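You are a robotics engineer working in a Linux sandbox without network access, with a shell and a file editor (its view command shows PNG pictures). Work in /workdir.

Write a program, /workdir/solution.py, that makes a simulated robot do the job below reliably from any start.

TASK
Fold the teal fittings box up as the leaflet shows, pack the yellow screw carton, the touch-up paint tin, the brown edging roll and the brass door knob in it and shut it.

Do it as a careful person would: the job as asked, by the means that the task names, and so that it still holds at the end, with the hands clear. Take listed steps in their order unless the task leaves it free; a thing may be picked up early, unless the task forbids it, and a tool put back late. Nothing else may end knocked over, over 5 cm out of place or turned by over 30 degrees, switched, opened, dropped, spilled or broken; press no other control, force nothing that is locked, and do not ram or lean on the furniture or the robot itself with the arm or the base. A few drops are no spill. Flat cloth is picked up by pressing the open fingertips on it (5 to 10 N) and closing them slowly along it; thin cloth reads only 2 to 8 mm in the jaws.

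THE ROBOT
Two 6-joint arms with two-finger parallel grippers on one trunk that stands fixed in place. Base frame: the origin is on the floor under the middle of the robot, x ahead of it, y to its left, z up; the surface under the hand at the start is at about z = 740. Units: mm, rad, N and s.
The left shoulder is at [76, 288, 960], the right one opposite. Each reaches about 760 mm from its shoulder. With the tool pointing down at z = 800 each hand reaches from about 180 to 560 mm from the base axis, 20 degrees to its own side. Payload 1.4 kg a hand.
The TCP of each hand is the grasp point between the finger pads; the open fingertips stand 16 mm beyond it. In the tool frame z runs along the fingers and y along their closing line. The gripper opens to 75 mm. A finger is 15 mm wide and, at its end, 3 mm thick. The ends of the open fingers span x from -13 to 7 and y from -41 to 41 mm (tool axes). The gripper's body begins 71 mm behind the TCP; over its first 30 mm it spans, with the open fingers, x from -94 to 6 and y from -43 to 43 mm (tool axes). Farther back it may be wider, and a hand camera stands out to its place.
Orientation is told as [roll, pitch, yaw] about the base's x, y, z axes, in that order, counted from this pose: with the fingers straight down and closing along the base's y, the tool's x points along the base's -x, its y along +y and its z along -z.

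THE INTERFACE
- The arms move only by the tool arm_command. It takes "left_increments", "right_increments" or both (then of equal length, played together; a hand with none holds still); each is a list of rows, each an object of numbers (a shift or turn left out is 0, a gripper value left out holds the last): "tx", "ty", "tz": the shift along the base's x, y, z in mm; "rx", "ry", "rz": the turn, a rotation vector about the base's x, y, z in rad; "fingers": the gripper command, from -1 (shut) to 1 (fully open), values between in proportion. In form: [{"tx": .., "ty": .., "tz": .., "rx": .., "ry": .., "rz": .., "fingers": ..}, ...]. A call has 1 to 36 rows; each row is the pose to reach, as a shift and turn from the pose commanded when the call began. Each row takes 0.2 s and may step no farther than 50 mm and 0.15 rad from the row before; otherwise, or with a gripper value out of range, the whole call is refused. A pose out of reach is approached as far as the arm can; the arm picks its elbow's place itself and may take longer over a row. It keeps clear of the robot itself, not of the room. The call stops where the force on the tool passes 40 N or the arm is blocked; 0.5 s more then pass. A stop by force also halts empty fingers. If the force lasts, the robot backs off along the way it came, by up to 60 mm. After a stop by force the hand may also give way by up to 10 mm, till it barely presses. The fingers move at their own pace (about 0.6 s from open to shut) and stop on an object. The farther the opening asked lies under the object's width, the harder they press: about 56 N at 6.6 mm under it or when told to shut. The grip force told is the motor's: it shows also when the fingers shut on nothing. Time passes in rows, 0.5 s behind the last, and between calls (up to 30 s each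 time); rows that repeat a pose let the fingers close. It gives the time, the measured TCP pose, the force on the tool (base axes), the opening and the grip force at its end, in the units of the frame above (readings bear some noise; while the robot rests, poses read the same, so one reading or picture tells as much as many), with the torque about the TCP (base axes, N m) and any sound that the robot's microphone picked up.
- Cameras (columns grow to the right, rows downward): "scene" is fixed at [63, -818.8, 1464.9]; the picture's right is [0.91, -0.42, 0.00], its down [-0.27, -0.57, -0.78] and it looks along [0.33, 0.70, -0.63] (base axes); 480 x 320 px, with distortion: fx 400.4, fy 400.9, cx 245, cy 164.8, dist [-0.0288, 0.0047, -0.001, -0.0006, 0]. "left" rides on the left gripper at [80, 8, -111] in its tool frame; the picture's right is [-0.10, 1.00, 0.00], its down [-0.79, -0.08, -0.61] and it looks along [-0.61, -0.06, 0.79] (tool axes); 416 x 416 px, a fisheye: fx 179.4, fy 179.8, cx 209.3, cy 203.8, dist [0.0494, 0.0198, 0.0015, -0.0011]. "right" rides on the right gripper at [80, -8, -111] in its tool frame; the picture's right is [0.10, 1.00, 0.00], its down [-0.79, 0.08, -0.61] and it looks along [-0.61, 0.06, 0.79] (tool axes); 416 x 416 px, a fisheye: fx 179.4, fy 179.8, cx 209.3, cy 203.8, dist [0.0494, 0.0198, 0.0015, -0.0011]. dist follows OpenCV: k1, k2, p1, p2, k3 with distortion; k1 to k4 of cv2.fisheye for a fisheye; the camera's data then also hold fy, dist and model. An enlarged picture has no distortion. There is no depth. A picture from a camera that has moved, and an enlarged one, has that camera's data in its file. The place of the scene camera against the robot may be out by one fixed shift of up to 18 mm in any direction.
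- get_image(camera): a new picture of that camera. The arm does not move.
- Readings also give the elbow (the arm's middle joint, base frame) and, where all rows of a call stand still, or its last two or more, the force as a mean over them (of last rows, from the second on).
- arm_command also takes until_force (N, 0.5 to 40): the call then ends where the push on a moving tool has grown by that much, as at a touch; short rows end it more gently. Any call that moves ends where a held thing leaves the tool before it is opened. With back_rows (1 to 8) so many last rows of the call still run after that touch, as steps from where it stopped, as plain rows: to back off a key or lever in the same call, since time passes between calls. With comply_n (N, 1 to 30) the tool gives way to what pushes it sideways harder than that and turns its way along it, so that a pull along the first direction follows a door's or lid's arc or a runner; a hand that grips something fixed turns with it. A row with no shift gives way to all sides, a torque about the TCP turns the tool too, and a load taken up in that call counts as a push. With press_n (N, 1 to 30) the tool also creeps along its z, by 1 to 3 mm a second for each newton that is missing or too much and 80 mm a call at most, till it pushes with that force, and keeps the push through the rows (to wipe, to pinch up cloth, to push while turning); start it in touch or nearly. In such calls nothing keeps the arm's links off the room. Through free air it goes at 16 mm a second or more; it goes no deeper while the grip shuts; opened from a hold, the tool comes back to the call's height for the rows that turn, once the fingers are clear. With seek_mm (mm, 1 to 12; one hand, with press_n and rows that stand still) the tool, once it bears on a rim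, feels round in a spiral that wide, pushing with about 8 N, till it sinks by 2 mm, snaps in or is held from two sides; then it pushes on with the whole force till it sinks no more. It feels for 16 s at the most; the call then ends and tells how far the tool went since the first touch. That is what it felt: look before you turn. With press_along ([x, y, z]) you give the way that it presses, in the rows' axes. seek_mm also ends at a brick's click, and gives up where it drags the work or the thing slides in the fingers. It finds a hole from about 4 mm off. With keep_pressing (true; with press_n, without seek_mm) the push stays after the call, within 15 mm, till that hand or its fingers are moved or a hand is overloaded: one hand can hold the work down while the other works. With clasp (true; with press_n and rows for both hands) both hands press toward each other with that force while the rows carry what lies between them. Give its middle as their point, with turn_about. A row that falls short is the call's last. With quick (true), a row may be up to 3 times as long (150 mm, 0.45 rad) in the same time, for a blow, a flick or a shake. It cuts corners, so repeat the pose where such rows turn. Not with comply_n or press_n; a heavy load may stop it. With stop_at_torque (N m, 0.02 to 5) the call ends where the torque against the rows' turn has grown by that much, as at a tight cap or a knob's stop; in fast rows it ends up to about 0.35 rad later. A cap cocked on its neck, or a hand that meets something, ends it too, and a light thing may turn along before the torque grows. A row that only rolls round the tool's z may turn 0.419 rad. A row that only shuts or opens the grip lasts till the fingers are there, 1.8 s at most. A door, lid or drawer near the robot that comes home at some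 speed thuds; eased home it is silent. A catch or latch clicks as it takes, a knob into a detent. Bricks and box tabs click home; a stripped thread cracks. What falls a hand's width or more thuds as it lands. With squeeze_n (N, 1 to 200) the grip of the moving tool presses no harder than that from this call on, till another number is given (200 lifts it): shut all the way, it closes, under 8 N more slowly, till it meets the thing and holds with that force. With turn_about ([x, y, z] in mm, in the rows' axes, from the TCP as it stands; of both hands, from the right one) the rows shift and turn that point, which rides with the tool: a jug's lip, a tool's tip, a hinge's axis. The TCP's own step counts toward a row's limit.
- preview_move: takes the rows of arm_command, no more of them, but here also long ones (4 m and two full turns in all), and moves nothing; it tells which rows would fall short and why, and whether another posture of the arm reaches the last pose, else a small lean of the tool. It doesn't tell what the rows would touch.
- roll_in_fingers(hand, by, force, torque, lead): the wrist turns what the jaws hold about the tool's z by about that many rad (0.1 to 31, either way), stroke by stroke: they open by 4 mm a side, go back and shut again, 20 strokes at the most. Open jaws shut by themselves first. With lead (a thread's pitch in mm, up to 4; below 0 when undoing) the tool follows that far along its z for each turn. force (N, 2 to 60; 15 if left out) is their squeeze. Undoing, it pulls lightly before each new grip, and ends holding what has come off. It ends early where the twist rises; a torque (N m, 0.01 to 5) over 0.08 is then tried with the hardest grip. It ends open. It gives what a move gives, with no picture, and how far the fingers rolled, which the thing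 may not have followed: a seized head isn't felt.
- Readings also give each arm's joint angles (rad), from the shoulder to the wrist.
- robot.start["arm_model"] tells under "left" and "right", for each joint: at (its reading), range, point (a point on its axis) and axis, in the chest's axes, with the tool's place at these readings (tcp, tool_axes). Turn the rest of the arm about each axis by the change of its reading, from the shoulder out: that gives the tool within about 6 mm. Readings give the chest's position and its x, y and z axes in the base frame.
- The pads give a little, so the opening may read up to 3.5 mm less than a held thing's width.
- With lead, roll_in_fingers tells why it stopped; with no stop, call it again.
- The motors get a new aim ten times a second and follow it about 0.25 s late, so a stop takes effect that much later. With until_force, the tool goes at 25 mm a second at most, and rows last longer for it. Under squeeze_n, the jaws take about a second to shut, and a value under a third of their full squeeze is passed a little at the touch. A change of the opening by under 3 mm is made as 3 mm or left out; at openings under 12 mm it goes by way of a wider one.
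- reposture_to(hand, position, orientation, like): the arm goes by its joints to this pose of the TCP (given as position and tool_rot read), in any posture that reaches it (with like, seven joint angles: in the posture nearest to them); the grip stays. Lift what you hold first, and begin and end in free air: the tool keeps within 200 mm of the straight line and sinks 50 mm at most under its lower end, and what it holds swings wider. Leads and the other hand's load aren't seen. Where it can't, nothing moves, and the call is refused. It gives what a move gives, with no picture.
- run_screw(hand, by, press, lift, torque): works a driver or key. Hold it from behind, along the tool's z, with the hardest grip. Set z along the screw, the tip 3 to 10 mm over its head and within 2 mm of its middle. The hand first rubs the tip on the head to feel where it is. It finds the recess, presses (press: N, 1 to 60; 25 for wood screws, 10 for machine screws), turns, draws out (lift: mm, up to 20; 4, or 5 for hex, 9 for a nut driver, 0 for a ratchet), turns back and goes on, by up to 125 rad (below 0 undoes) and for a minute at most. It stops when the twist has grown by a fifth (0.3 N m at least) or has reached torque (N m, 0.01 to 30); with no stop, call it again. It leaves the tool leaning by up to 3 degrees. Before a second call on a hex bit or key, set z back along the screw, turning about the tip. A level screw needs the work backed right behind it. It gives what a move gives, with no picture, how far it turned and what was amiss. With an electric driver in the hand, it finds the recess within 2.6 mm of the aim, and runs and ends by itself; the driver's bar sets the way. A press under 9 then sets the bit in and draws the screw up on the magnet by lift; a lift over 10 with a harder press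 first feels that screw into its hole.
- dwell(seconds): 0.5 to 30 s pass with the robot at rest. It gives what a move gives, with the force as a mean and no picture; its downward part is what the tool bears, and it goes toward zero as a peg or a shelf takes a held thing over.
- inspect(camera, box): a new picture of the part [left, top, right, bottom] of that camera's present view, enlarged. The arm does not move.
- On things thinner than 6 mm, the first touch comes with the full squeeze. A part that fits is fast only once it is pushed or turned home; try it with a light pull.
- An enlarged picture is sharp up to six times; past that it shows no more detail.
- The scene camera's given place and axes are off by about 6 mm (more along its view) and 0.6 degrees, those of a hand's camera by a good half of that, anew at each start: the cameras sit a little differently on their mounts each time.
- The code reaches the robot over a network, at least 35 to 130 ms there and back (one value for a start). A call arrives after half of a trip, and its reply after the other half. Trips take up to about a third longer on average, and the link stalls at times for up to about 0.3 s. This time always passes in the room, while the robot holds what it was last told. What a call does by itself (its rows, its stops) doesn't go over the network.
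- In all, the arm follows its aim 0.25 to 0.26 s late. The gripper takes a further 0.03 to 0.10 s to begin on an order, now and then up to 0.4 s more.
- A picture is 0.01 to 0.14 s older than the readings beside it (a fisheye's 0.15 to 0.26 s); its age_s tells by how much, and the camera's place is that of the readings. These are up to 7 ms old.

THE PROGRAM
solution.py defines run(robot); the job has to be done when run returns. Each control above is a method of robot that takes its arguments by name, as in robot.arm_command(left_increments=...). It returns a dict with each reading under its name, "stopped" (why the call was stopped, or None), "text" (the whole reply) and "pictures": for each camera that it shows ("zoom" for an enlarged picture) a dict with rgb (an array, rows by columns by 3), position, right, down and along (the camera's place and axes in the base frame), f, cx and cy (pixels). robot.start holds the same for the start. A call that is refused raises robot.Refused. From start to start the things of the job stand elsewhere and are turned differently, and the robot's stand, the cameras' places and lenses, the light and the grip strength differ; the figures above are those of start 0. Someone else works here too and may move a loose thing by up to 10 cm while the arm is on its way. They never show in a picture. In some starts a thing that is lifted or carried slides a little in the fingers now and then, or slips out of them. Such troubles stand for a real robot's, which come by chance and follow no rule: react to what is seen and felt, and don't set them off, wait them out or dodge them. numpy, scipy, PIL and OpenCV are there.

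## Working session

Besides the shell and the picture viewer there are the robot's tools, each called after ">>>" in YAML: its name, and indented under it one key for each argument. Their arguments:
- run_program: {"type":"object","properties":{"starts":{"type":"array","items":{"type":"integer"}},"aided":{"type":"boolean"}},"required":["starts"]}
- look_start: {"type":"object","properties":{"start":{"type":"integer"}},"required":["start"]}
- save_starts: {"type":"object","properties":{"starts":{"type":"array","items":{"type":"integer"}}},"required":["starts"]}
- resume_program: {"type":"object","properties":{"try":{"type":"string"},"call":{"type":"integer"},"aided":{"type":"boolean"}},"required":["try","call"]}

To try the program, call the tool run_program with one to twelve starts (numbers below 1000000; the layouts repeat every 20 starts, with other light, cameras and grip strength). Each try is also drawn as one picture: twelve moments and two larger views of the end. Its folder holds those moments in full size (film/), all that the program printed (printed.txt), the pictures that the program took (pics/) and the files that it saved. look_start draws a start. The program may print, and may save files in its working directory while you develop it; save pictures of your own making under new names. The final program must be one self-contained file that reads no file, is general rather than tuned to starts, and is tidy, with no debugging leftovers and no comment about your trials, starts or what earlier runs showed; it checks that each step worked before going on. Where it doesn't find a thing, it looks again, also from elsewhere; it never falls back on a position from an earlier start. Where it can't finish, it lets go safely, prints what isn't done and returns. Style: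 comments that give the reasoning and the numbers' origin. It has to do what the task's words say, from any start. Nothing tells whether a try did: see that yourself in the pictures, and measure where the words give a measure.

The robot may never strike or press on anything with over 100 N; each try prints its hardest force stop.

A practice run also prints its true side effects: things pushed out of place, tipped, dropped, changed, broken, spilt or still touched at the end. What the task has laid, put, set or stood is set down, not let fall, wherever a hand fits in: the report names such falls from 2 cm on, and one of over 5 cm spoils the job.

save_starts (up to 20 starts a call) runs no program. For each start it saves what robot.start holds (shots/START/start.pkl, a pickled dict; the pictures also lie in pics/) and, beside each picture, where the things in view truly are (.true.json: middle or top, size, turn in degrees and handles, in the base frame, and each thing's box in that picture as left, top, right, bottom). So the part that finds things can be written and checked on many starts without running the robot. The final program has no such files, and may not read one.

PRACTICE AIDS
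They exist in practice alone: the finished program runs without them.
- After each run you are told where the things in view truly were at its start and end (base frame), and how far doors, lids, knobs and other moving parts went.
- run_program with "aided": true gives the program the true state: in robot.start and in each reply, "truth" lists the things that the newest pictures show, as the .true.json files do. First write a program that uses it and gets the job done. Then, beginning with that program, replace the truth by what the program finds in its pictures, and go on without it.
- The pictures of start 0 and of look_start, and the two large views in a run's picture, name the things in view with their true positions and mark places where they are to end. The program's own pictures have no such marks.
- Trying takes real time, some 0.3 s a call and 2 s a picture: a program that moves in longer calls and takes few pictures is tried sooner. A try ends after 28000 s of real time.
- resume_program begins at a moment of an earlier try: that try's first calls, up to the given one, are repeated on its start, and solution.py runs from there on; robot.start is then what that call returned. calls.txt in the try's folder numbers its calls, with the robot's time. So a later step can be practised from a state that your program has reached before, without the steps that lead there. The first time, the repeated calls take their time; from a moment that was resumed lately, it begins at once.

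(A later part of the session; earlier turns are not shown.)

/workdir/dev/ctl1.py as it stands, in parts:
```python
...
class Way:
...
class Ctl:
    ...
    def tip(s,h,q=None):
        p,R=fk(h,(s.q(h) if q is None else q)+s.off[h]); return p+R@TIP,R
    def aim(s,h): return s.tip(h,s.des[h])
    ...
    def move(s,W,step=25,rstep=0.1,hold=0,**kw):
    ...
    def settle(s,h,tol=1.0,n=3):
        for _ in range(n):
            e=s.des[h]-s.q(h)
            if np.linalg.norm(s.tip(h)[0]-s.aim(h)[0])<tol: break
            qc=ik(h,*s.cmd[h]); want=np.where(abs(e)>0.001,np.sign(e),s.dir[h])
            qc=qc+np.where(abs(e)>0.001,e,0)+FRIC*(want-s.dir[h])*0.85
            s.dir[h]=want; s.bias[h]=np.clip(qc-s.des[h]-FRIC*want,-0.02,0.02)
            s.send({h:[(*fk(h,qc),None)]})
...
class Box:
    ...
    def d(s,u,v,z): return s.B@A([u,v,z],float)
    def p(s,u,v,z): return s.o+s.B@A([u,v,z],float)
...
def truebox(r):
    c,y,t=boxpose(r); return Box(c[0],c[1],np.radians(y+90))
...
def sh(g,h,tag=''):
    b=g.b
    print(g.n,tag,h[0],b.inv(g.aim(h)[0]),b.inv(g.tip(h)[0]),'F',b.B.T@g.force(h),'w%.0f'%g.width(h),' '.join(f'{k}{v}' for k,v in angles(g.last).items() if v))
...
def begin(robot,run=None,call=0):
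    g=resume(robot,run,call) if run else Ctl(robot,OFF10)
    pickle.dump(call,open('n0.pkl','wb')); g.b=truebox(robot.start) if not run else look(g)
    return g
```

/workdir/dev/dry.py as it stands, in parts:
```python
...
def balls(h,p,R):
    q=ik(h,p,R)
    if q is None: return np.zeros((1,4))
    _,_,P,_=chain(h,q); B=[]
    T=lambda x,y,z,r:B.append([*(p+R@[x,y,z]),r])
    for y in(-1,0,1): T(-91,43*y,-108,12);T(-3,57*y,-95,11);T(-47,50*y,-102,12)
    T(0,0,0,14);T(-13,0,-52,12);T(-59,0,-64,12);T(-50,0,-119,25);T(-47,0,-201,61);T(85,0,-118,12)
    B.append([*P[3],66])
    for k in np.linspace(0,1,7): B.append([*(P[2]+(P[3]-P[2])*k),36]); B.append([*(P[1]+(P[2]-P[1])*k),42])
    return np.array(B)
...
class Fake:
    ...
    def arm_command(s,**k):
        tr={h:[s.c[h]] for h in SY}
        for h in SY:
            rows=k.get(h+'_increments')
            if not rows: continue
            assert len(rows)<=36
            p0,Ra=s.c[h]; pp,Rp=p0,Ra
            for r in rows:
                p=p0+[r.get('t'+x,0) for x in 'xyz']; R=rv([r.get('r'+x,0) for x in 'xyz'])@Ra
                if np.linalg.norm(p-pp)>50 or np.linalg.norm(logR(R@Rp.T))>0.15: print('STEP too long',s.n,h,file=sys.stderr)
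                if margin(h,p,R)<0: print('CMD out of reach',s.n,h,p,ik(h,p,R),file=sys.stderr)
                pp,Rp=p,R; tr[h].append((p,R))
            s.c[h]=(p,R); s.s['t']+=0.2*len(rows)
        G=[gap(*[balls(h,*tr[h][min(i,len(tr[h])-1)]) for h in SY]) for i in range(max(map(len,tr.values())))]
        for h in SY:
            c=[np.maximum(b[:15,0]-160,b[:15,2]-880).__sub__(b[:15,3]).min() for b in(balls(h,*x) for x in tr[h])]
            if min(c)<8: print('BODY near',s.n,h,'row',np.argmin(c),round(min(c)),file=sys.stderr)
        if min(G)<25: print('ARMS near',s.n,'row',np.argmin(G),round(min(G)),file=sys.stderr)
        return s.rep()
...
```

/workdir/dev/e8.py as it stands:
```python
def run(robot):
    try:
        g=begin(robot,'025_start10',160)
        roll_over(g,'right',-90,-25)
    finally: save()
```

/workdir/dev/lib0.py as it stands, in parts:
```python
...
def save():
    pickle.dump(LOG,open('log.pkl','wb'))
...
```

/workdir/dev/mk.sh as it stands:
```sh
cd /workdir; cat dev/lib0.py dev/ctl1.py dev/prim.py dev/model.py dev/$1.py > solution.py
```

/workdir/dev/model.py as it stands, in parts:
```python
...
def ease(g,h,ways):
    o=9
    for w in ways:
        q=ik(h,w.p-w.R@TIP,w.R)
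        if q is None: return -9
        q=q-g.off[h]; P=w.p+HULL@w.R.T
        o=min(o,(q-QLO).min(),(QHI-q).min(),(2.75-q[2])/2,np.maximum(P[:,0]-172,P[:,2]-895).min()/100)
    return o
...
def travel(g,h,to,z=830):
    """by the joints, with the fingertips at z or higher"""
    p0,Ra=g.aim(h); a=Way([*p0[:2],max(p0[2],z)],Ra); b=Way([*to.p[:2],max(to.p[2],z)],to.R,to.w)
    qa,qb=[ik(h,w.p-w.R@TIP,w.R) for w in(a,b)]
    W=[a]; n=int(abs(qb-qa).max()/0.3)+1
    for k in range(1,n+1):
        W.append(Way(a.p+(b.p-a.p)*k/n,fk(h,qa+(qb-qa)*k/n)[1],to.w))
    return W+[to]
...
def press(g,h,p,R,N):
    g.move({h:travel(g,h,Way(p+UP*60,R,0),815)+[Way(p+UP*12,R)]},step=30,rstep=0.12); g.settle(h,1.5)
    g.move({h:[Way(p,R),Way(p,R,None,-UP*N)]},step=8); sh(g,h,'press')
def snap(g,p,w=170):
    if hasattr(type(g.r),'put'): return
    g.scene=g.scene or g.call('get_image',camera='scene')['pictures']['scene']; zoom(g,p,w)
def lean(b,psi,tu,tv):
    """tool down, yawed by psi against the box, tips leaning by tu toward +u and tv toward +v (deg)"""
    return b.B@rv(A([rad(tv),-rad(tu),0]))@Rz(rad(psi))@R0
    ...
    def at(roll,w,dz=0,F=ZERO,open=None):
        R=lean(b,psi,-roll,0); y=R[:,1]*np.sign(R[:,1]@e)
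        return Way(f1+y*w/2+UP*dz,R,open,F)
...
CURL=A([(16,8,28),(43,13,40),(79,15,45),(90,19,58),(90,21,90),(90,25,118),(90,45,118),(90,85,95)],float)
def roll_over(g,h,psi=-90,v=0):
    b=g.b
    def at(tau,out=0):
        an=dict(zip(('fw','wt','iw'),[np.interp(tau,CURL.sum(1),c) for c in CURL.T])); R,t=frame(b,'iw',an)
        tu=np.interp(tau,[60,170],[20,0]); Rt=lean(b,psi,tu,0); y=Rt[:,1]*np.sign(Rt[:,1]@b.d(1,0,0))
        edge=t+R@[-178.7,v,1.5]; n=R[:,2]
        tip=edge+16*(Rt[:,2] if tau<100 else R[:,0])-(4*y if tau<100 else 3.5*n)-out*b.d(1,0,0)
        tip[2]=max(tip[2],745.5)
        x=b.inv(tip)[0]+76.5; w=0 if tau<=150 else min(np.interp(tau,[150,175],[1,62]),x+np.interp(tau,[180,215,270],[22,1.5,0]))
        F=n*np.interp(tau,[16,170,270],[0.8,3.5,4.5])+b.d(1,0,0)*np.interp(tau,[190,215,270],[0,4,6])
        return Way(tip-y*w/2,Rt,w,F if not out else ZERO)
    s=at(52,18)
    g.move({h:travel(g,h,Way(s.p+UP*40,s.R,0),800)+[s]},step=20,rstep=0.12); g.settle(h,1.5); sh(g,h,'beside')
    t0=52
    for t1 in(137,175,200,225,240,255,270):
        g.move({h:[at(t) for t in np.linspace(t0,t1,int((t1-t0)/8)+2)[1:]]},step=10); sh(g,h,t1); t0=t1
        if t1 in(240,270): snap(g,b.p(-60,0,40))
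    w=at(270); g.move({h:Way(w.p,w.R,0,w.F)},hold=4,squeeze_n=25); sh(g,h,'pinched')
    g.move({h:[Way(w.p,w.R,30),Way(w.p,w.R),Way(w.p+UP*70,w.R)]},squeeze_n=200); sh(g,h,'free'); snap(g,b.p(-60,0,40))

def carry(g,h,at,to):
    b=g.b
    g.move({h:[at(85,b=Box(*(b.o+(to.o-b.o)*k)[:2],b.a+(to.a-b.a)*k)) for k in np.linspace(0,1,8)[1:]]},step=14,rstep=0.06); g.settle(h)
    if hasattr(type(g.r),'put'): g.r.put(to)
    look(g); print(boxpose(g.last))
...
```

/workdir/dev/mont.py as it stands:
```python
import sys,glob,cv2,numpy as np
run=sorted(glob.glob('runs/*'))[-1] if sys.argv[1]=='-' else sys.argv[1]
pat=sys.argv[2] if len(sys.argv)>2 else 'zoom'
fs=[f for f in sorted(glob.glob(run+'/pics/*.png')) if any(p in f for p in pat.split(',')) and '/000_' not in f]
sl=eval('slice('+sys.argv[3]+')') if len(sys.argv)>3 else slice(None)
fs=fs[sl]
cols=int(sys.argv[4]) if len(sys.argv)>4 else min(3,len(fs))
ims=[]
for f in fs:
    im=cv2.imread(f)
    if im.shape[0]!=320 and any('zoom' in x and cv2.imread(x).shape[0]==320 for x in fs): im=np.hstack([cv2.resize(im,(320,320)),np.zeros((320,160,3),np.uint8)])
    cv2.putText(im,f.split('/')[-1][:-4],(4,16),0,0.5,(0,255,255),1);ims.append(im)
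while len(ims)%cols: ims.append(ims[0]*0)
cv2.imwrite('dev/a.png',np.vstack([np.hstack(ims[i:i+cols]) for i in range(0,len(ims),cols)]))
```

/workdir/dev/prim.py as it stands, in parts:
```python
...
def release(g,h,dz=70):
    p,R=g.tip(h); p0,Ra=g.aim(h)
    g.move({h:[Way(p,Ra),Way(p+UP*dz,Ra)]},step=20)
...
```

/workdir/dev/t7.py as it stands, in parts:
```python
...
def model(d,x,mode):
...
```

>>> resume_program:
  try: "runs/025_start10"
  call: 160
  aided: true

```text
start 10: the program ran to its end; ended at 397 s after 15 calls; force stops 0; side effects: spares is still touched; picture: runs/026_start10/film.png
truly, at the start (base frame, mm): teal fittings box middle [431.0, -42.0, 741.0], turned -97.0 degrees; yellow screw carton middle [265.0, 130.0, 752.0], turned -71.0 degrees; teal fittings box inside top [432.0, -42.0, 743.0], turned -97.0 degrees; touch-up paint tin middle [520.0, 223.0, 755.0], turned 151.0 degrees; brown edging roll middle [305.0, -261.0, 751.0], turned -140.0 degrees; brass door knob middle [456.0, -322.0, 753.0], turned -138.0 degrees; teal fittings box left front ear middle [345.0, 91.0, 742.0], turned to 0.0 degrees (shut 90.0, open 0.0); teal fittings box right front ear middle [314.0, -149.0, 741.0], turned to -0.0 degrees (shut 90.0, open 0.0); teal fittings box right side middle [415.0, -162.0, 741.0], turned to 0.0 degrees (shut 90.0, open 0.0); teal fittings box wall top middle [304.0, -26.0, 741.0], turned to -0.0 degrees (shut 90.0, open 0.0); teal fittings box inner wall middle [277.0, -22.0, 741.0], turned to -0.0 degrees (shut 90.0, open 0.0); teal fittings box front wall middle [331.0, -29.0, 741.0], turned to -0.0 degrees (shut 90.0, open 0.0); teal fittings box left side middle [446.0, 78.0, 741.0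], turned to 0.0 degrees (shut 90.0, open 0.0); teal fittings box right back ear middle [515.0, -174.0, 742.0], turned to 0.0 degrees (shut 90.0, open 0.0); teal fittings box left back ear middle [545.0, 65.0, 741.0], turned to 0.0 degrees (shut 90.0, open 0.0); teal fittings box back wall middle [531.0, -55.0, 741.0], turned to -0.0 degrees (shut 90.0, open 0.0)
truly, at the end (base frame, mm): teal fittings box middle [431.0, 31.0, 741.0], turned -50.0 degrees; yellow screw carton middle [306.0, 335.0, 752.0], turned -72.0 degrees; teal fittings box inside top [432.0, 32.0, 743.0], turned -50.0 degrees; touch-up paint tin middle [401.0, 334.0, 755.0], turned 150.0 degrees; brown edging roll middle [305.0, -261.0, 751.0], turned -140.0 degrees; brass door knob middle [456.0, -322.0, 753.0], turned -138.0 degrees; teal fittings box inner wall middle [358.0, -30.0, 804.0], turned to 67.7 degrees (shut 90.0, open 0.0); teal fittings box left back ear middle [443.0, 135.0, 768.0], turned to 83.9 degrees (shut 90.0, open 0.0); teal fittings box back wall middle [508.0, 95.0, 741.0], turned to 0.1 degrees (shut 90.0, open 0.0); teal fittings box wall top middle [348.0, -38.0, 782.0], turned to 8.8 degrees (shut 90.0, open 0.0); teal fittings box left side middle [368.0, 106.0, 766.0], turned to 85.2 degrees (shut 90.0, open 0.0); teal fittings box right front ear middle [418.0, -71.0, 768.0], turned to 86.4 degrees (shut 90.0, open 0.0); teal fittings box front wall middle [360.0, -28.0, 760.0], turned to 51.6 degrees (shut 90.0, open 0.0); teal fittings box right back ear middle [534.0, 24.0, 767.0], turned to 86.2 degrees (shut 90.0, open 0.0); teal fittings box left front ear middle [329.0, 36.0, 768.0], turned to 86.3 degrees (shut 90.0, open 0.0); teal fittings box right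 side middle [494.0, -45.0, 766.0], turned to 85.4 degrees (shut 90.0, open 0.0)
truly, parts that move: teal fittings box left front ear turns from 90 (shut) to 0 (open) degrees: 0 at the start, 0 to 99.3 on the way, 86.3 at the end; teal fittings box right front ear turns from 90 (shut) to 0 (open) degrees: -0 at the start, -0 to 99.4 on the way, 86.4 at the end; teal fittings box right side turns from 90 (shut) to 0 (open) degrees: 0 at the start, 0 to 85.8 on the way, 85.4 at the end; teal fittings box wall top turns from 90 (shut) to 0 (open) degrees: -0 at the start, -0 to 21 on the way, 8.8 at the end; teal fittings box inner wall turns from 90 (shut) to 0 (open) degrees: -0 at the start, -0 to 126.5 on the way, 67.7 at the end; teal fittings box front wall turns from 90 (shut) to 0 (open) degrees: -0 at the start, -4.4 to 91.1 on the way, 51.6 at the end; teal fittings box left side turns from 90 (shut) to 0 (open) degrees: 0 at the start, 0 to 85.8 on the way, 85.2 at the end; teal fittings box right back ear turns from 90 (shut) to 0 (open) degrees: 0 at the start, 0 to 86.5 on the way, 86.2 at the end
162 beside r [-174.3  -25.    38.5] [-173.8  -24.8   38.4] F [ 0.1 -0.2  0.6] w0 iw29 lbe84 wt8 ls85 fw16 rbe86 rfe86 lfe86 rs85
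163 137 r [-66.1 -25.   79.1] [-70.5 -25.8  78.2] F [ 3.2  0.2 -2.3] w0 iw48 wt16 lbe84 fw70 rfe87 ls85 rbe86 lfe87 rs85
164 175 r [-70.9 -25.   62.1] [-64.8 -26.3  63.5] F [-0.2  0.2 -3.8] w55 iw59 wt19 fw91 lbe84 rfe91 ls85 rbe86 rs85 lfe91
165 200 r [-65.1 -25.   48.3] [-57.8 -25.6  49.9] F [-0.6  0.  -3.1] w44 iw75 wt21 fw91 rfe91 lbe84 ls85 rbe86 rs85 lfe91
166 225 r [-63.4 -25.   35.8] [-61.7 -25.7  48.8] F [ 3.8  0.6 -8.6] w29 wt19 iw82 fw91 rfe94 lbe84 ls85 rbe86 rs85 lfe94
167 240 r [-65.8 -25.   29.7] [-64.  -26.4  48.8] F [  5.1   1.2 -12.2] w24 wt19 iw85 fw91 rfe97 lbe84 ls84 rbe86 rs85 lfe96
170 255 r [-68.4 -25.   24.3] [-66.9 -25.2  47.8] F [  5.7   1.3 -13.4] w18 wt17 iw93 fw91 rfe99 lbe84 ls84 rbe86 lfe99 rs84
171 270 r [-71.5 -25.   18.7] [-70.2 -25.4  47.4] F [  7.    1.6 -14.8] w12 wt13 iw110 fw91 rfe94 lbe84 ls85 rbe86 lfe94 rs86
173 pinched r [-71.5 -25.   18.7] [-72.  -25.4  46.3] F [  6.8   1.5 -13.4] w8 wt14 iw126 fw90 rfe90 lbe84 ls86 rbe86 lfe90 rs86
174 free r [-71.5 -25.   88.7] [-69.9 -26.2  88.6] F [ 0.4  0.4 -1.1] w30 iw68 lbe84 wt9 ls85 rfe86 fw52 rbe86 lfe86 rs85
```

```bash
cd /workdir; python3 dev/mont.py - zoom 0,99 3
```

```text
(no output)
```

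View /workdir/dev/a.png

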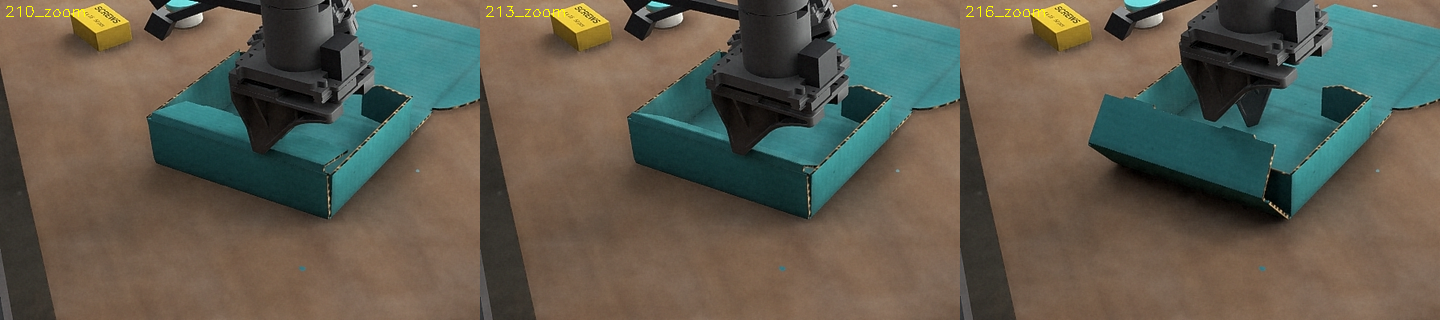

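```bash
cd /workdir; python3 - <<'E'
s=open('dev/model.py').read()
a=s.index("    for t1 in(137,"); b=s.index("def carry")
s=s[:a]+'''    g.move({h:[at(t) for t in np.linspace(52,175,17)]},step=10); sh(g,h,175); R=at(175).R
    def straddle(xo,xi,z,Fu,Fz,w=None): return Way(b.p(-76.5+(xo+xi)/2,v,z),R,xi-xo if w is None else w,b.d(Fu,0,Fz))
    for P in((-22,36,48,0,-4),(-18,33,35,0,-4),(-12,29,25,0,-4),(-1.5,22,19,3,-4),(-1.5,15,16,4,-4),(-1.5,8,14,4,-5)):
        g.move({h:straddle(*P)},step=5); sh(g,h,P[2])
        if P[2] in(25,14): snap(g,b.p(-60,0,40))
    g.move({h:straddle(-1.5,8,14,3,-5,0)},hold=4,squeeze_n=25); sh(g,h,'pinched')
    g.move({h:straddle(-1.5,8,10,3,-12)},hold=2); sh(g,h,'down'); snap(g,b.p(-60,0,40))
    g.move({h:[straddle(-1.5,8,12,0,0),straddle(-1.5,8,12,0,0,30),straddle(-1.5,8,12,0,0,30),straddle(-1.5,8,80,0,0,30)]},squeeze_n=200); sh(g,h,'free'); snap(g,b.p(-60,0,40))
'''+s[b:]
open('dev/model.py','w').write(s)
E
sed -i 's/-90,-25/-90,-35/' dev/e8.py; sh dev/mk.sh e8; python3 dev/dry.py 025_start10:160 2>&1 | tail -8
```

```text
ARMS near 168 row 0 21
ARMS near 169 row 2 10
ARMS near 170 row 0 10
ARMS near 171 row 0 12
ARMS near 172 row 0 16
ARMS near 173 row 0 18
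ARMS near 174 row 4 20
dry ok 175 calls 391 s
```

>>> resume_program:
  try: "runs/025_start10"
  call: 160
  aided: true

```text
start 10: the program ran to its end; ended at 402 s after 20 calls; force stops 0; side effects: none; picture: runs/027_start10/film.png
truly, at the start (base frame, mm): teal fittings box middle [431.0, -42.0, 741.0], turned -97.0 degrees; yellow screw carton middle [265.0, 130.0, 752.0], turned -71.0 degrees; teal fittings box inside top [432.0, -42.0, 743.0], turned -97.0 degrees; touch-up paint tin middle [520.0, 223.0, 755.0], turned 151.0 degrees; brown edging roll middle [305.0, -261.0, 751.0], turned -140.0 degrees; brass door knob middle [456.0, -322.0, 753.0], turned -138.0 degrees; teal fittings box left front ear middle [345.0, 91.0, 742.0], turned to 0.0 degrees (shut 90.0, open 0.0); teal fittings box right front ear middle [314.0, -149.0, 741.0], turned to -0.0 degrees (shut 90.0, open 0.0); teal fittings box right side middle [415.0, -162.0, 741.0], turned to 0.0 degrees (shut 90.0, open 0.0); teal fittings box wall top middle [304.0, -26.0, 741.0], turned to -0.0 degrees (shut 90.0, open 0.0); teal fittings box inner wall middle [277.0, -22.0, 741.0], turned to -0.0 degrees (shut 90.0, open 0.0); teal fittings box front wall middle [331.0, -29.0, 741.0], turned to -0.0 degrees (shut 90.0, open 0.0); teal fittings box left side middle [446.0, 78.0, 741.0], turned to 0.0 degrees (shut 90.0, open 0.0); teal fittings box right back ear middle [515.0, -174.0, 742.0], turned to 0.0 degrees (shut 90.0, open 0.0); teal fittings box left back ear middle [545.0, 65.0, 741.0], turned to 0.0 degrees (shut 90.0, open 0.0); teal fittings box back wall middle [531.0, -55.0, 741.0], turned to -0.0 degrees (shut 90.0, open 0.0)
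truly, at the end (base frame, mm): teal fittings box middle [430.0, 26.0, 742.0], turned -50.0 degrees; yellow screw carton middle [306.0, 335.0, 752.0], turned -72.0 degrees; teal fittings box inside top [431.0, 27.0, 743.0], turned -50.0 degrees; touch-up paint tin middle [401.0, 334.0, 755.0], turned 150.0 degrees; brown edging roll middle [305.0, -261.0, 751.0], turned -140.0 degrees; brass door knob middle [456.0, -322.0, 753.0], turned -138.0 degrees; teal fittings box inner wall middle [365.0, -28.0, 797.0], turned to 72.1 degrees (shut 90.0, open 0.0); teal fittings box left back ear middle [443.0, 130.0, 768.0], turned to 83.5 degrees (shut 90.0, open 0.0); teal fittings box wall top middle [348.0, -42.0, 783.0], turned to 29.4 degrees (shut 90.0, open 0.0); teal fittings box right front ear middle [416.0, -75.0, 768.0], turned to 86.7 degrees (shut 90.0, open 0.0); teal fittings box back wall middle [508.0, 90.0, 742.0], turned to -0.0 degrees (shut 90.0, open 0.0); teal fittings box front wall middle [360.0, -32.0, 761.0], turned to 53.2 degrees (shut 90.0, open 0.0); teal fittings box left side middle [367.0, 102.0, 766.0], turned to 85.2 degrees (shut 90.0, open 0.0); teal fittings box right back ear middle [534.0, 18.0, 768.0], turned to 85.8 degrees (shut 90.0, open 0.0); teal fittings box right side middle [493.0, -50.0, 766.0], turned to 85.4 degrees (shut 90.0, open 0.0); teal fittings box left front ear middle [328.0, 31.0, 768.0], turned to 86.6 degrees (shut 90.0, open 0.0)
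truly, parts that move: teal fittings box left front ear turns from 90 (shut) to 0 (open) degrees: 0 at the start, 0 to 91.2 on the way, 86.6 at the end; teal fittings box right front ear turns from 90 (shut) to 0 (open) degrees: -0 at the start, -0 to 91.2 on the way, 86.7 at the end; teal fittings box right side turns from 90 (shut) to 0 (open) degrees: 0 at the start, 0 to 87.8 on the way, 85.4 at the end; teal fittings box wall top turns from 90 (shut) to 0 (open) degrees: -0 at the start, -0 to 55.9 on the way, 29.4 at the end; teal fittings box inner wall turns from 90 (shut) to 0 (open) degrees: -0 at the start, -0 to 124.7 on the way, 72.1 at the end; teal fittings box front wall turns from 90 (shut) to 0 (open) degrees: -0 at the start, -0 to 90.6 on the way, 53.2 at the end; teal fittings box left side turns from 90 (shut) to 0 (open) degrees: 0 at the start, 0 to 87.8 on the way, 85.2 at the end; teal fittings box right back ear turns from 90 (shut) to 0 (open) degrees: 0 at the start, 0 to 86.2 on the way, 85.8 at the end
163 beside r [-174.3  -35.    38.5] [-174.8  -34.1   37.5] F [-0.9 -0.3  2.3] w0 iw29 lbe84 wt8 ls85 rbe86 fw16 rfe86 lfe86 rs85
164 175 r [-70.9 -35.   62.1] [-67.2 -37.2  62.8] F [ 0.4  0.5 -4.2] w55 iw58 wt19 rfe91 lbe84 fw91 ls85 rbe86 rs85 lfe91
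165 48 r [-69.5 -35.   48. ] [-67.5 -36.9  46.5] F [-0.3  0.3 -2.9] w58 wt22 iw80 rfe91 fw91 lbe84 ls85 rs85 rbe86 lfe91
166 35 r [-69. -35.  35.] [-68.  -36.5  32.3] F [-0.1  0.3 -2.9] w51 rfe91 wt22 iw103 fw91 lbe84 ls85 rs85 rbe86 lfe91
167 25 r [-68. -35.  25.] [-63.6 -36.4  20.9] F [-1.2  0.1 -1.5] w42 rfe90 iw117 wt20 fw90 lbe84 rs85 ls85 rbe86 lfe90
170 19 r [-66.2 -35.   19. ] [-64.5 -36.8  20.9] F [ 3.5  0.5 -5.1] w26 rfe90 iw121 wt27 fw90 lbe84 ls86 rs86 rbe86 lfe90
171 16 r [-69.7 -35.   16. ] [-68.  -36.8  21.1] F [ 5.2  0.6 -6.8] w18 rfe90 iw124 wt36 fw90 lbe84 ls87 rs87 rbe86 lfe90
172 14 r [-73.3 -35.   14. ] [-70.9 -37.5  20.9] F [ 5.6  0.8 -9.2] w12 rfe90 iw125 wt45 fw90 lbe84 ls87 rs87 rbe86 lfe90
174 pinched r [-73.2 -35.   14. ] [-72.9 -37.3  19.9] F [ 4.3  0.7 -7.7] w9 rfe90 iw122 fw91 wt56 lbe84 ls88 rs88 rbe86 lfe90
175 down r [-73.2 -35.   10. ] [-70.6 -38.2   0. ] F [ 0.8  0.1 -6. ] w16 rfe90 fw90 iw122 wt48 lbe84 ls88 rs88 rbe86 lfe90
   !! 177 ['stopped in row 2 (right hand): the held thing left the tool; the commanded pose is now the measured one']
   !! 178 ['stopped in row 1 (right hand): the held thing left the tool; the commanded pose is now the measured one']
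179 free r [-73.3 -35.   80. ] [-80.1 -38.   73.2] F [1.  0.7 1.5] w30 wt30 iw80 rfe88 fw76 bw7 lbe84 ls86 rbe86 rs86 lfe88
```

```bash
cd /workdir; python3 dev/mont.py - zoom 0,99 2; cp dev/a.png dev/b.png; python3 -c "
import cv2;i=cv2.imread('dev/a.png');cv2.imwrite('dev/a.png',cv2.resize(i,None,fx=1.3,fy=1.3,interpolation=cv2.INTER_CUBIC))"
```

```text
(no output)
```

View /workdir/dev/a.png

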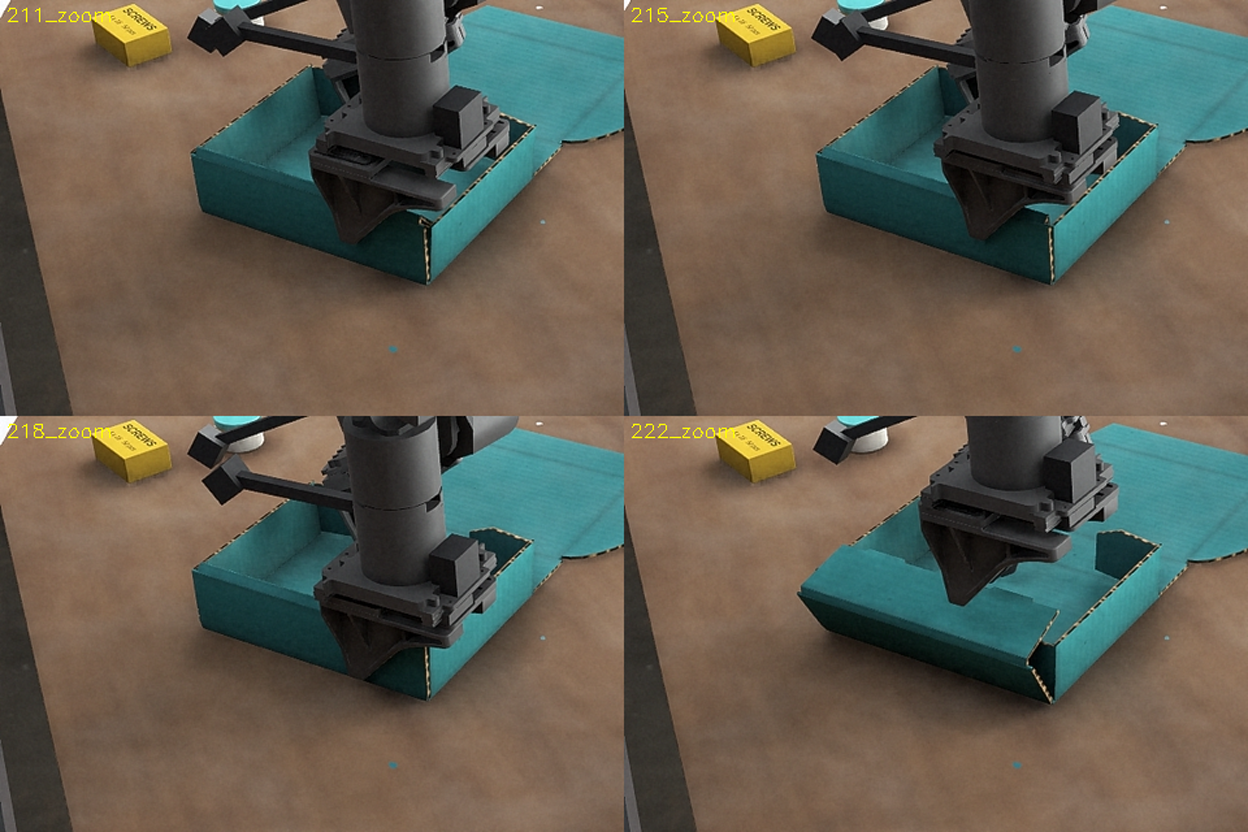

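```bash
cd /workdir; cat > dev/e9.py <<'E'
def run(robot):
    try:
        g=begin(robot,'027_start10',172); h='right'; b=g.b; p,R=g.aim(h); p=g.tip(h)[0]
        g.move({h:Way(p,R,0,b.d(3,0,-4))},hold=6,squeeze_n=200); sh(g,h,'hard'); print(g.last['text'][-200:])
        for F in(12,20,28):
            g.move({h:Way(p,R,None,b.d(3,0,-F))},hold=2); sh(g,h,F)
        g.move({h:Way(p,R,None,b.d(0,0,-2))})
        release(g,'left',80)
        t=b.p(-73.2,62,51); Rl=lean(b,-90,0,-30)
        print(ease(g,'left',[Way(t,Rl)]))
        g.move({'left':travel(g,'left',Way(t+UP*25,Rl,0),815)},step=25); g.settle('left')
        for F in(5,12,20,28,34):
            g.move({'left':Way(t,Rl,None,-UP*F)},hold=2); sh(g,'left',F)
        snap(g,b.p(-60,0,40))
        g.move({h:[Way(p,R,30),Way(p,R),Way(p+UP*70,R)]}); sh(g,h,'opened')
        release(g,'left',40); sh(g,'left','free'); snap(g,b.p(-60,0,40))
    finally: save()
E
sh dev/mk.sh e9; python3 dev/dry.py 027_start10:172 2>&1 | tail -4
```

```text
ARMS near 186 row 1 3
ARMS near 187 row 0 4
ARMS near 188 row 0 14
dry ok 190 calls 409 s
```

```bash
cd /workdir; for o in "80 -90 -40" "80 -45 -35" "75 -20 -35" "80 -150 -35"; do set -- $o; sed "s/t=b.p(-73.2,62,51); Rl=lean(b,-90,0,-30)/t=b.p(-73.2,$1,51); Rl=lean(b,$2,0,$3)/" dev/e9.py > dev/e9b.py; sh dev/mk.sh e9b; echo $o; python3 dev/dry.py 027_start10:172 2>&1 | tail -3; done
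```

```text
80 -90 -40
BODY near 188 left row 0 6
BODY near 189 left row 0 6
dry ok 190 calls 410 s
80 -45 -35
BODY near 188 left row 0 -26
BODY near 189 left row 0 -26
dry ok 190 calls 409 s
75 -20 -35
BODY near 188 left row 0 -23
BODY near 189 left row 0 -23
dry ok 190 calls 410 s
80 -150 -35
ARMS near 185 row 1 13
ARMS near 186 row 0 18
dry ok 190 calls 412 s
```

```bash
cd /workdir; sed "s/t=b.p(-73.2,62,51); Rl=lean(b,-90,0,-30)/t=b.p(-73.2,74,51); Rl=lean(b,-110,0,-32)/" dev/e9.py > dev/e9b.py; sh dev/mk.sh e9b; python3 dev/dry.py 027_start10:172 2>&1 | tail -3
```

```text
ARMS near 186 row 0 12
ARMS near 187 row 0 16
dry ok 190 calls 410 s
```

>>> resume_program:
  try: "runs/027_start10"
  call: 172
  aided: true

```text
start 10: the program crashed; ended at 407 s after 9 calls; force stops 0; side effects: spares front is still touched; spares inner is still touched; picture: runs/028_start10/film.png
truly, at the start (base frame, mm): teal fittings box middle [431.0, -42.0, 741.0], turned -97.0 degrees; yellow screw carton middle [265.0, 130.0, 752.0], turned -71.0 degrees; teal fittings box inside top [432.0, -42.0, 743.0], turned -97.0 degrees; touch-up paint tin middle [520.0, 223.0, 755.0], turned 151.0 degrees; brown edging roll middle [305.0, -261.0, 751.0], turned -140.0 degrees; brass door knob middle [456.0, -322.0, 753.0], turned -138.0 degrees; teal fittings box left front ear middle [345.0, 91.0, 742.0], turned to 0.0 degrees (shut 90.0, open 0.0); teal fittings box right front ear middle [314.0, -149.0, 741.0], turned to -0.0 degrees (shut 90.0, open 0.0); teal fittings box right side middle [415.0, -162.0, 741.0], turned to 0.0 degrees (shut 90.0, open 0.0); teal fittings box wall top middle [304.0, -26.0, 741.0], turned to -0.0 degrees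 (shut 90.0, open 0.0); teal fittings box inner wall middle [277.0, -22.0, 741.0], turned to -0.0 degrees (shut 90.0, open 0.0); teal fittings box front wall middle [331.0, -29.0, 741.0], turned to -0.0 degrees (shut 90.0, open 0.0); teal fittings box left side middle [446.0, 78.0, 741.0], turned to 0.0 degrees (shut 90.0, open 0.0); teal fittings box right back ear middle [515.0, -174.0, 742.0], turned to 0.0 degrees (shut 90.0, open 0.0); teal fittings box left back ear middle [545.0, 65.0, 741.0], turned to 0.0 degrees (shut 90.0, open 0.0); teal fittings box back wall middle [531.0, -55.0, 741.0], turned to -0.0 degrees (shut 90.0, open 0.0)
truly, at the end (base frame, mm): teal fittings box middle [413.0, 35.0, 742.0], turned -44.0 degrees; yellow screw carton middle [306.0, 335.0, 752.0], turned -72.0 degrees; teal fittings box inside top [414.0, 37.0, 744.0], turned -44.0 degrees; brown edging roll middle [305.0, -261.0, 751.0], turned -140.0 degrees; brass door knob middle [456.0, -322.0, 753.0], turned -138.0 degrees; teal fittings box right front ear middle [411.0, -65.0, 767.0], turned to 90.0 degrees (shut 90.0, open 0.0); teal fittings box inner wall middle [364.0, -15.0, 770.0], turned to 120.8 degrees (shut 90.0, open 0.0); teal fittings box front wall middle [360.0, -19.0, 767.0], turned to 90.6 degrees (shut 90.0, open 0.0); teal fittings box wall top middle [362.0, -17.0, 792.0], turned to 58.6 degrees (shut 90.0, open 0.0); teal fittings box left side middle [343.0, 103.0, 767.0], turned to 87.9 degrees (shut 90.0, open 0.0); teal fittings box right side middle [483.0, -33.0, 766.0], turned to 87.9 degrees (shut 90.0, open 0.0); teal fittings box left front ear middle [313.0, 30.0, 768.0], turned to 90.0 degrees (shut 90.0, open 0.0); teal fittings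 box left back ear middle [416.0, 139.0, 767.0], turned to 83.9 degrees (shut 90.0, open 0.0); teal fittings box right back ear middle [516.0, 40.0, 767.0], turned to 86.2 degrees (shut 90.0, open 0.0); teal fittings box back wall middle [483.0, 107.0, 742.0], turned to 0.2 degrees (shut 90.0, open 0.0); teal fittings box lid middle [550.0, 176.0, 742.0], turned to -0.0 degrees (shut 90.0, open 0.0)
truly, parts that move: teal fittings box left front ear turns from 90 (shut) to 0 (open) degrees: 0 at the start, 0 to 91.2 on the way, 90 at the end; teal fittings box right front ear turns from 90 (shut) to 0 (open) degrees: -0 at the start, -0 to 91.2 on the way, 90 at the end; teal fittings box right side turns from 90 (shut) to 0 (open) degrees: 0 at the start, 0 to 87.9 on the way, 87.9 at the end; teal fittings box wall top turns from 90 (shut) to 0 (open) degrees: -0 at the start, -0 to 58.6 on the way, 58.6 at the end; teal fittings box inner wall turns from 90 (shut) to 0 (open) degrees: -0 at the start, -0 to 124.7 on the way, 120.8 at the end; teal fittings box front wall turns from 90 (shut) to 0 (open) degrees: -0 at the start, -0 to 90.6 on the way, 90.6 at the end; teal fittings box left side turns from 90 (shut) to 0 (open) degrees: 0 at the start, 0 to 87.9 on the way, 87.9 at the end; teal fittings box right back ear turns from 90 (shut) to 0 (open) degrees: 0 at the start, 0 to 86.2 on the way, 86.2 at the end
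174 hard r [-70.9 -37.3  20.8] [-73.2 -39.   20.8] F [ 3.5  0.4 -3.5] w8 rfe90 iw123 fw91 wt56 lbe84 ls88 rs88 rbe86 lfe90
lbow: [238.9, -188.2, 1142.0]
right joints allow a turn about the tool's z of: [0.698, -1.745]
chest position: [-0.3, 0.0, 960.1]
chest axes: [[1.0, 0.0, 0.0003], [0.0, 1.0, 0.0], [-0.0003, 0.0, 1.0]]
175 12 r [-70.9 -37.3  20.8] [-73.7 -38.9  19.8] F [  3.5   0.2 -11.2] w8 rfe90 iw123 fw91 wt57 lbe84 ls88 rs88 rbe86 lfe90
176 20 r [-70.9 -37.3  20.8] [-74.3 -39.1  18.5] F [  3.3   0.2 -18.9] w8 rfe90 iw122 fw91 wt57 lbe84 ls88 rs88 rbe86 lfe90
177 28 r [-70.9 -37.3  20.8] [-75.1 -39.3  17.8] F [  3.3   0.2 -27.4] w8 rfe90 iw122 fw91 wt57 lbe84 ls88 rs88 rbe86 lfe90
0.21486836055310743
Traceback (most recent call last):
  File "solution.py", line 507, in run
    g.move({'left':travel(g,'left',Way(t+UP*25,Rl,0),815)},step=25); g.settle('left')
                                                                     ~~~~~~~~^^^^^^^^
  File "solution.py", line 190, in settle
    s.send({h:[(*fk(h,qc),None)]})
    ~~~~~~^^^^^^^^^^^^^^^^^^^^^^^^
  File "solution.py", line 174, in send
    r=s.call('arm_command',**args,**kw)
  File "solution.py", line 132, in call
    r=getattr(s.r,name)(**kw); s.n+=1
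Refused: row 1 steps farther than a row can; nothing moved
```

```bash
cd /workdir; cat > dev/last.py <<'E'
import sys,glob,cv2
run=sorted(glob.glob('runs/*'))[-1] if len(sys.argv)<2 or sys.argv[1]=='-' else sys.argv[1]
i=cv2.imread(run+'/film.png'); cv2.imwrite('dev/a.png',i[400:] if len(sys.argv)<3 else i[600:,:640])
E
python3 dev/last.py; python3 - <<'E'
import pickle,sys
sys.path.insert(0,'/workdir/dev')
L=pickle.load(open('/workdir/runs/028_start10/log.pkl','rb'))
for e in L[-3:]:
    r=e[2]; print(e[0],r['left_position'],r['left_tool_rot'],r['left_contact_force'],r['right_position'],r['right_contact_force'],pickle.loads(e[3])[0]['left'][0])
E
```

```text
arm_command [444.5, 62.1, 756.9] [-0.297, -0.341, -0.277] [-1.4, 1.6, 21.1] [398.3, -43.9, 778.7] [-2.6, -1.2, -1.4] [402.52971842  96.59653747 702.70214031]
arm_command [441.0, 60.8, 838.8] [-0.305, -0.339, -0.272] [0.5, 0.4, -2.6] [398.5, -43.8, 778.7] [-2.0, -0.4, -1.4] [443.82575777  57.74981978 847.97783938]
arm_command [358.4, 47.2, 850.6] [0.351, -0.597, -1.218] [9.9, 1.0, -0.3] [389.7, -42.5, 779.4] [-4.5, -1.7, 0.1] [322.15873781  38.74088928 838.56938561]
```

View /workdir/dev/a.png

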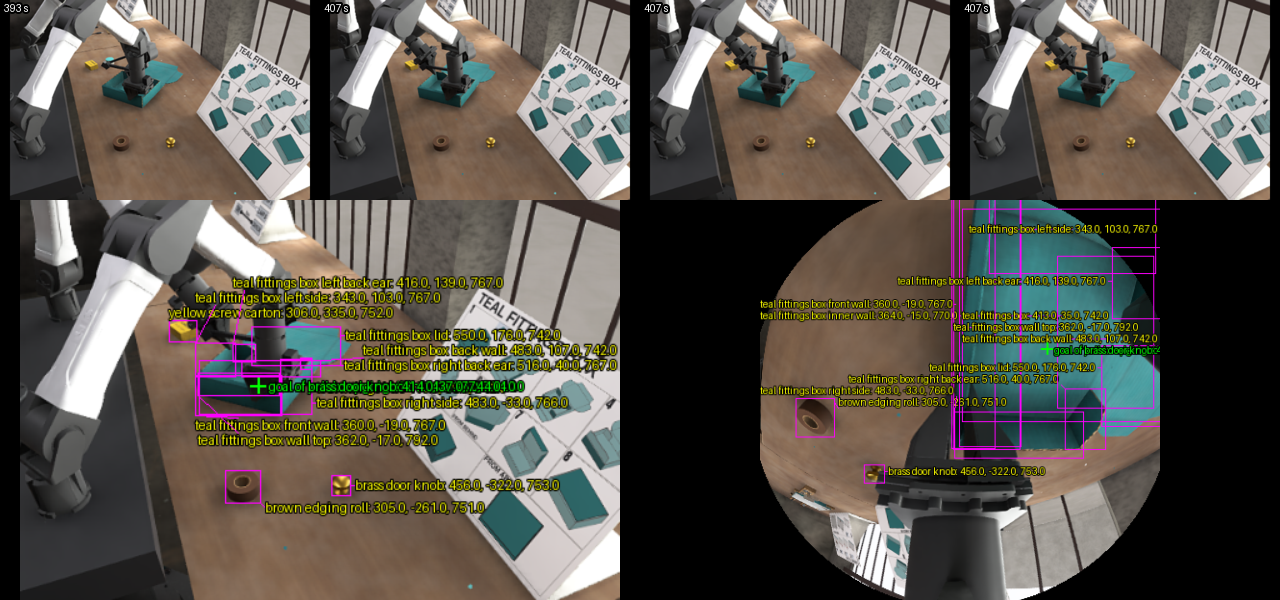

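```bash
cd /workdir
python3 - <<'E'
s=open('dev/dry.py').read()
s=s.replace("T(85,0,-118,12)","T(88,0,-122,24)\n    T(55,0,-135,12);T(25,0,-142,12);T(0,0,-148,12);T(-88,0,-128,20)")
s=s.replace("b[:15,0]-160,b[:15,2]-880).__sub__(b[:15,3])","b[:15,0]-160,b[:15,2]-880).__sub__(np.minimum(b[:15,3],14))")
open('dev/dry.py','w').write(s)
s=open('dev/model.py').read()
s=s.replace("def roll_over(g,h,psi=-90,v=0):","def roll_over(g,h,psi=-90,v=0,tv=0):").replace("Rt=lean(b,psi,tu,0)","Rt=lean(b,psi,tu,tv)")
a=s.index("    for P in((-22,36,48"); b=s.index("def carry")
s=s[:a]+'''    g.move({h:[straddle(*P) for P in((-22,36,48,0,-4),(-18,33,35,0,-4),(-12,29,25,0,-4),(-1.5,22,19,3,-4),(-1.5,15,18,4,-4),(-1.5,8,18,3,-3))]},step=5); sh(g,h,'in')
    g.move({h:straddle(-1.5,8,19,0,-2,0)},hold=4,squeeze_n=14); sh(g,h,'pinched')
'''+s[b:]
open('dev/model.py','w').write(s)
E
cat > dev/e9.py <<'E'
def run(robot):
    try:
        g=begin(robot,'025_start10',158); b=g.b; h='right'
        press(g,'left',b.p(35,25,3),lean(b,-30,-5,-25),16); g.b=truebox(g.last); print('pressed',g.n)
        roll_over(g,h,90,-66,20); p,R=g.aim(h)
        release(g,'left',80); b=g.b=truebox(g.last)
        t=b.p(-71.5,70,53); Rl=lean(b,-90,0,-25)
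        g.move({'left':travel(g,'left',Way(t+UP*20,Rl,0),815)},step=25); g.settle('left'); print('above',g.n)
        for F in(3,8,13,18,23,28):
            g.move({'left':Way(t,Rl,None,-UP*F)},hold=2); sh(g,'left',F)
        snap(g,b.p(-60,0,40))
        g.move({h:[Way(p,R,30),Way(p,R),Way(p+UP*70,R)]},squeeze_n=200); sh(g,h,'opened')
        release(g,'left',40); sh(g,'left','free'); snap(g,b.p(-60,0,40))
    finally: save()
E
sh dev/mk.sh e9; python3 dev/dry.py 025_start10:158 2>&1 | tail -12
```

```text
BODY near 164 right row 6 6
BODY near 184 left row 7 -5
dry ok 185 calls 404 s
```

>>> resume_program:
  try: "runs/025_start10"
  call: 158
  aided: true

```text
start 10: the program ran to its end; ended at 421 s after 27 calls; force stops 0; side effects: none; picture: runs/029_start10/film.png
truly, at the start (base frame, mm): teal fittings box middle [431.0, -42.0, 741.0], turned -97.0 degrees; yellow screw carton middle [265.0, 130.0, 752.0], turned -71.0 degrees; teal fittings box inside top [432.0, -42.0, 743.0], turned -97.0 degrees; touch-up paint tin middle [520.0, 223.0, 755.0], turned 151.0 degrees; brown edging roll middle [305.0, -261.0, 751.0], turned -140.0 degrees; brass door knob middle [456.0, -322.0, 753.0], turned -138.0 degrees; teal fittings box left front ear middle [345.0, 91.0, 742.0], turned to 0.0 degrees (shut 90.0, open 0.0); teal fittings box right front ear middle [314.0, -149.0, 741.0], turned to -0.0 degrees (shut 90.0, open 0.0); teal fittings box right side middle [415.0, -162.0, 741.0], turned to 0.0 degrees (shut 90.0, open 0.0); teal fittings box wall top middle [304.0, -26.0, 741.0], turned to -0.0 degrees (shut 90.0, open 0.0); teal fittings box inner wall middle [277.0, -22.0, 741.0], turned to -0.0 degrees (shut 90.0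, open 0.0); teal fittings box front wall middle [331.0, -29.0, 741.0], turned to -0.0 degrees (shut 90.0, open 0.0); teal fittings box left side middle [446.0, 78.0, 741.0], turned to 0.0 degrees (shut 90.0, open 0.0); teal fittings box right back ear middle [515.0, -174.0, 742.0], turned to 0.0 degrees (shut 90.0, open 0.0); teal fittings box left back ear middle [545.0, 65.0, 741.0], turned to 0.0 degrees (shut 90.0, open 0.0); teal fittings box back wall middle [531.0, -55.0, 741.0], turned to -0.0 degrees (shut 90.0, open 0.0)
truly, at the end (base frame, mm): teal fittings box middle [430.0, 31.0, 742.0], turned -50.0 degrees; yellow screw carton middle [306.0, 335.0, 752.0], turned -72.0 degrees; teal fittings box inside top [431.0, 32.0, 743.0], turned -50.0 degrees; touch-up paint tin middle [401.0, 334.0, 755.0], turned 150.0 degrees; brown edging roll middle [305.0, -261.0, 751.0], turned -140.0 degrees; brass door knob middle [456.0, -322.0, 753.0], turned -138.0 degrees; teal fittings box left front ear middle [330.0, 35.0, 766.0], turned to 89.6 degrees (shut 90.0, open 0.0); teal fittings box right front ear middle [417.0, -68.0, 766.0], turned to 89.6 degrees (shut 90.0, open 0.0); teal fittings box wall top middle [374.0, -17.0, 790.0], turned to 86.5 degrees (shut 90.0, open 0.0); teal fittings box left side middle [368.0, 105.0, 766.0], turned to 89.1 degrees (shut 90.0, open 0.0); teal fittings box right side middle [492.0, -44.0, 766.0], turned to 89.1 degrees (shut 90.0, open 0.0); teal fittings box inner wall middle [377.0, -14.0, 766.0], turned to 92.6 degrees (shut 90.0, open 0.0); teal fittings box front wall middle [371.0, -19.0, 766.0], turned to 89.4 degrees (shut 90.0, open 0.0); teal fittings box left back ear middle [444.0, 133.0, 766.0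], turned to 83.9 degrees (shut 90.0, open 0.0); teal fittings box right back ear middle [532.0, 25.0, 766.0], turned to 86.2 degrees (shut 90.0, open 0.0); teal fittings box back wall middle [507.0, 95.0, 742.0], turned to 0.0 degrees (shut 90.0, open 0.0)
truly, parts that move: teal fittings box left front ear turns from 90 (shut) to 0 (open) degrees: 0 at the start, 0 to 91.3 on the way, 89.6 at the end; teal fittings box right front ear turns from 90 (shut) to 0 (open) degrees: -0 at the start, -0 to 91.3 on the way, 89.6 at the end; teal fittings box right side turns from 90 (shut) to 0 (open) degrees: 0 at the start, 0 to 89.1 on the way, 89.1 at the end; teal fittings box wall top turns from 90 (shut) to 0 (open) degrees: -0 at the start, -0 to 87.2 on the way, 86.5 at the end; teal fittings box inner wall turns from 90 (shut) to 0 (open) degrees: -0 at the start, -0 to 124.7 on the way, 92.6 at the end; teal fittings box front wall turns from 90 (shut) to 0 (open) degrees: -0 at the start, -4.4 to 90.6 on the way, 89.4 at the end; teal fittings box left side turns from 90 (shut) to 0 (open) degrees: 0 at the start, 0 to 89.1 on the way, 89.1 at the end; teal fittings box right back ear turns from 90 (shut) to 0 (open) degrees: 0 at the start, 0 to 86.5 on the way, 86.2 at the end
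164 press l [35. 25.  3.] [34.  27.3 -0.5] F [ -0.1   1.5 -13.1] w0 lbe84 iw29 ls85 wt8 rbe86 fw16 lfe86 rs85 rfe86
pressed 164
166 beside r [-174.4  -60.4   39.4] [-174.2  -61.3   39.1] F [ 1.2  0.1 -1.5] w0 lbe84 ls85 iw29 wt8 rfe86 rbe86 fw16 lfe86 rs85
167 175 r [-70.9 -66.   62.1] [-68.  -65.7  64.1] F [ 0.  -0.  -3.3] w55 rfe91 lbe84 iw59 wt20 ls85 fw91 rs85 rbe86 lfe91
168 in r [-73.3 -66.   18. ] [-69.8 -66.5  25.2] F [ 3.5  0.1 -5.3] w15 rfe90 lbe84 wt38 iw125 fw90 rs87 ls87 rbe86 lfe90
169 pinched r [-73.2 -66.   19. ] [-71.8 -66.3  25.4] F [ 0.5  0.  -3.1] w13 rfe90 lbe84 wt44 iw123 fw90 rs87 ls87 rbe86 lfe90
above 174
175 3 l [-71.5  70.   53. ] [-72.2  75.8  55.6] F [ 0.  -2.7 -6.6] w0 rfe90 lfe90 wt52 iw122 fw90 rs88 ls88 rbe86 lbe84 rlw1
176 8 l [-71.5  70.   53. ] [-72.2  76.1  54.6] F [ -0.1  -2.2 -10.6] w0 rfe90 lfe90 wt56 iw121 fw90 rs88 ls88 rbe86 lbe84 rlw1
177 13 l [-71.5  70.   53. ] [-73.4  76.6  53.3] F [  0.2  -1.6 -14.6] w0 rfe90 lfe90 wt59 iw120 fw90 rs88 ls88 rbe86 lbe84 rlw1
178 18 l [-71.5  70.   53. ] [-73.5  77.   52.3] F [  0.1  -1.4 -19.4] w0 rfe90 lfe90 wt61 iw118 fw90 rs88 ls88 rbe86 lbe84 rlw1
179 23 l [-71.5  70.   53. ] [-74.7  81.3  46.8] F [  0.1   0.1 -20.8] w0 rfe90 lfe90 wt65 iw115 fw90 rs88 ls88 rbe86 lbe84 llw1
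180 28 l [-71.5  70.   53. ] [-75.2  82.1  44.8] F [  0.2   1.  -24.4] w0 rfe90 lfe90 wt76 iw104 fw90 rs89 ls89 rbe86 lbe84 bw-1 llw1
   !! 183 ['heard: click, click']
183 opened r [-73.2 -66.   89. ] [-70.7 -67.9  89.5] F [-0.3  0.3  0. ] w30 lfe90 rfe90 ls89 wt87 iw93 fw90 rs89 lbe84 rbe86
184 free l [-74.7  82.   83.8] [-74.2  82.6  84.6] F [-0.3  0.  -0.1] w0 lfe90 rfe90 wt86 ls89 rs89 iw93 fw89 lbe84 rbe86
```

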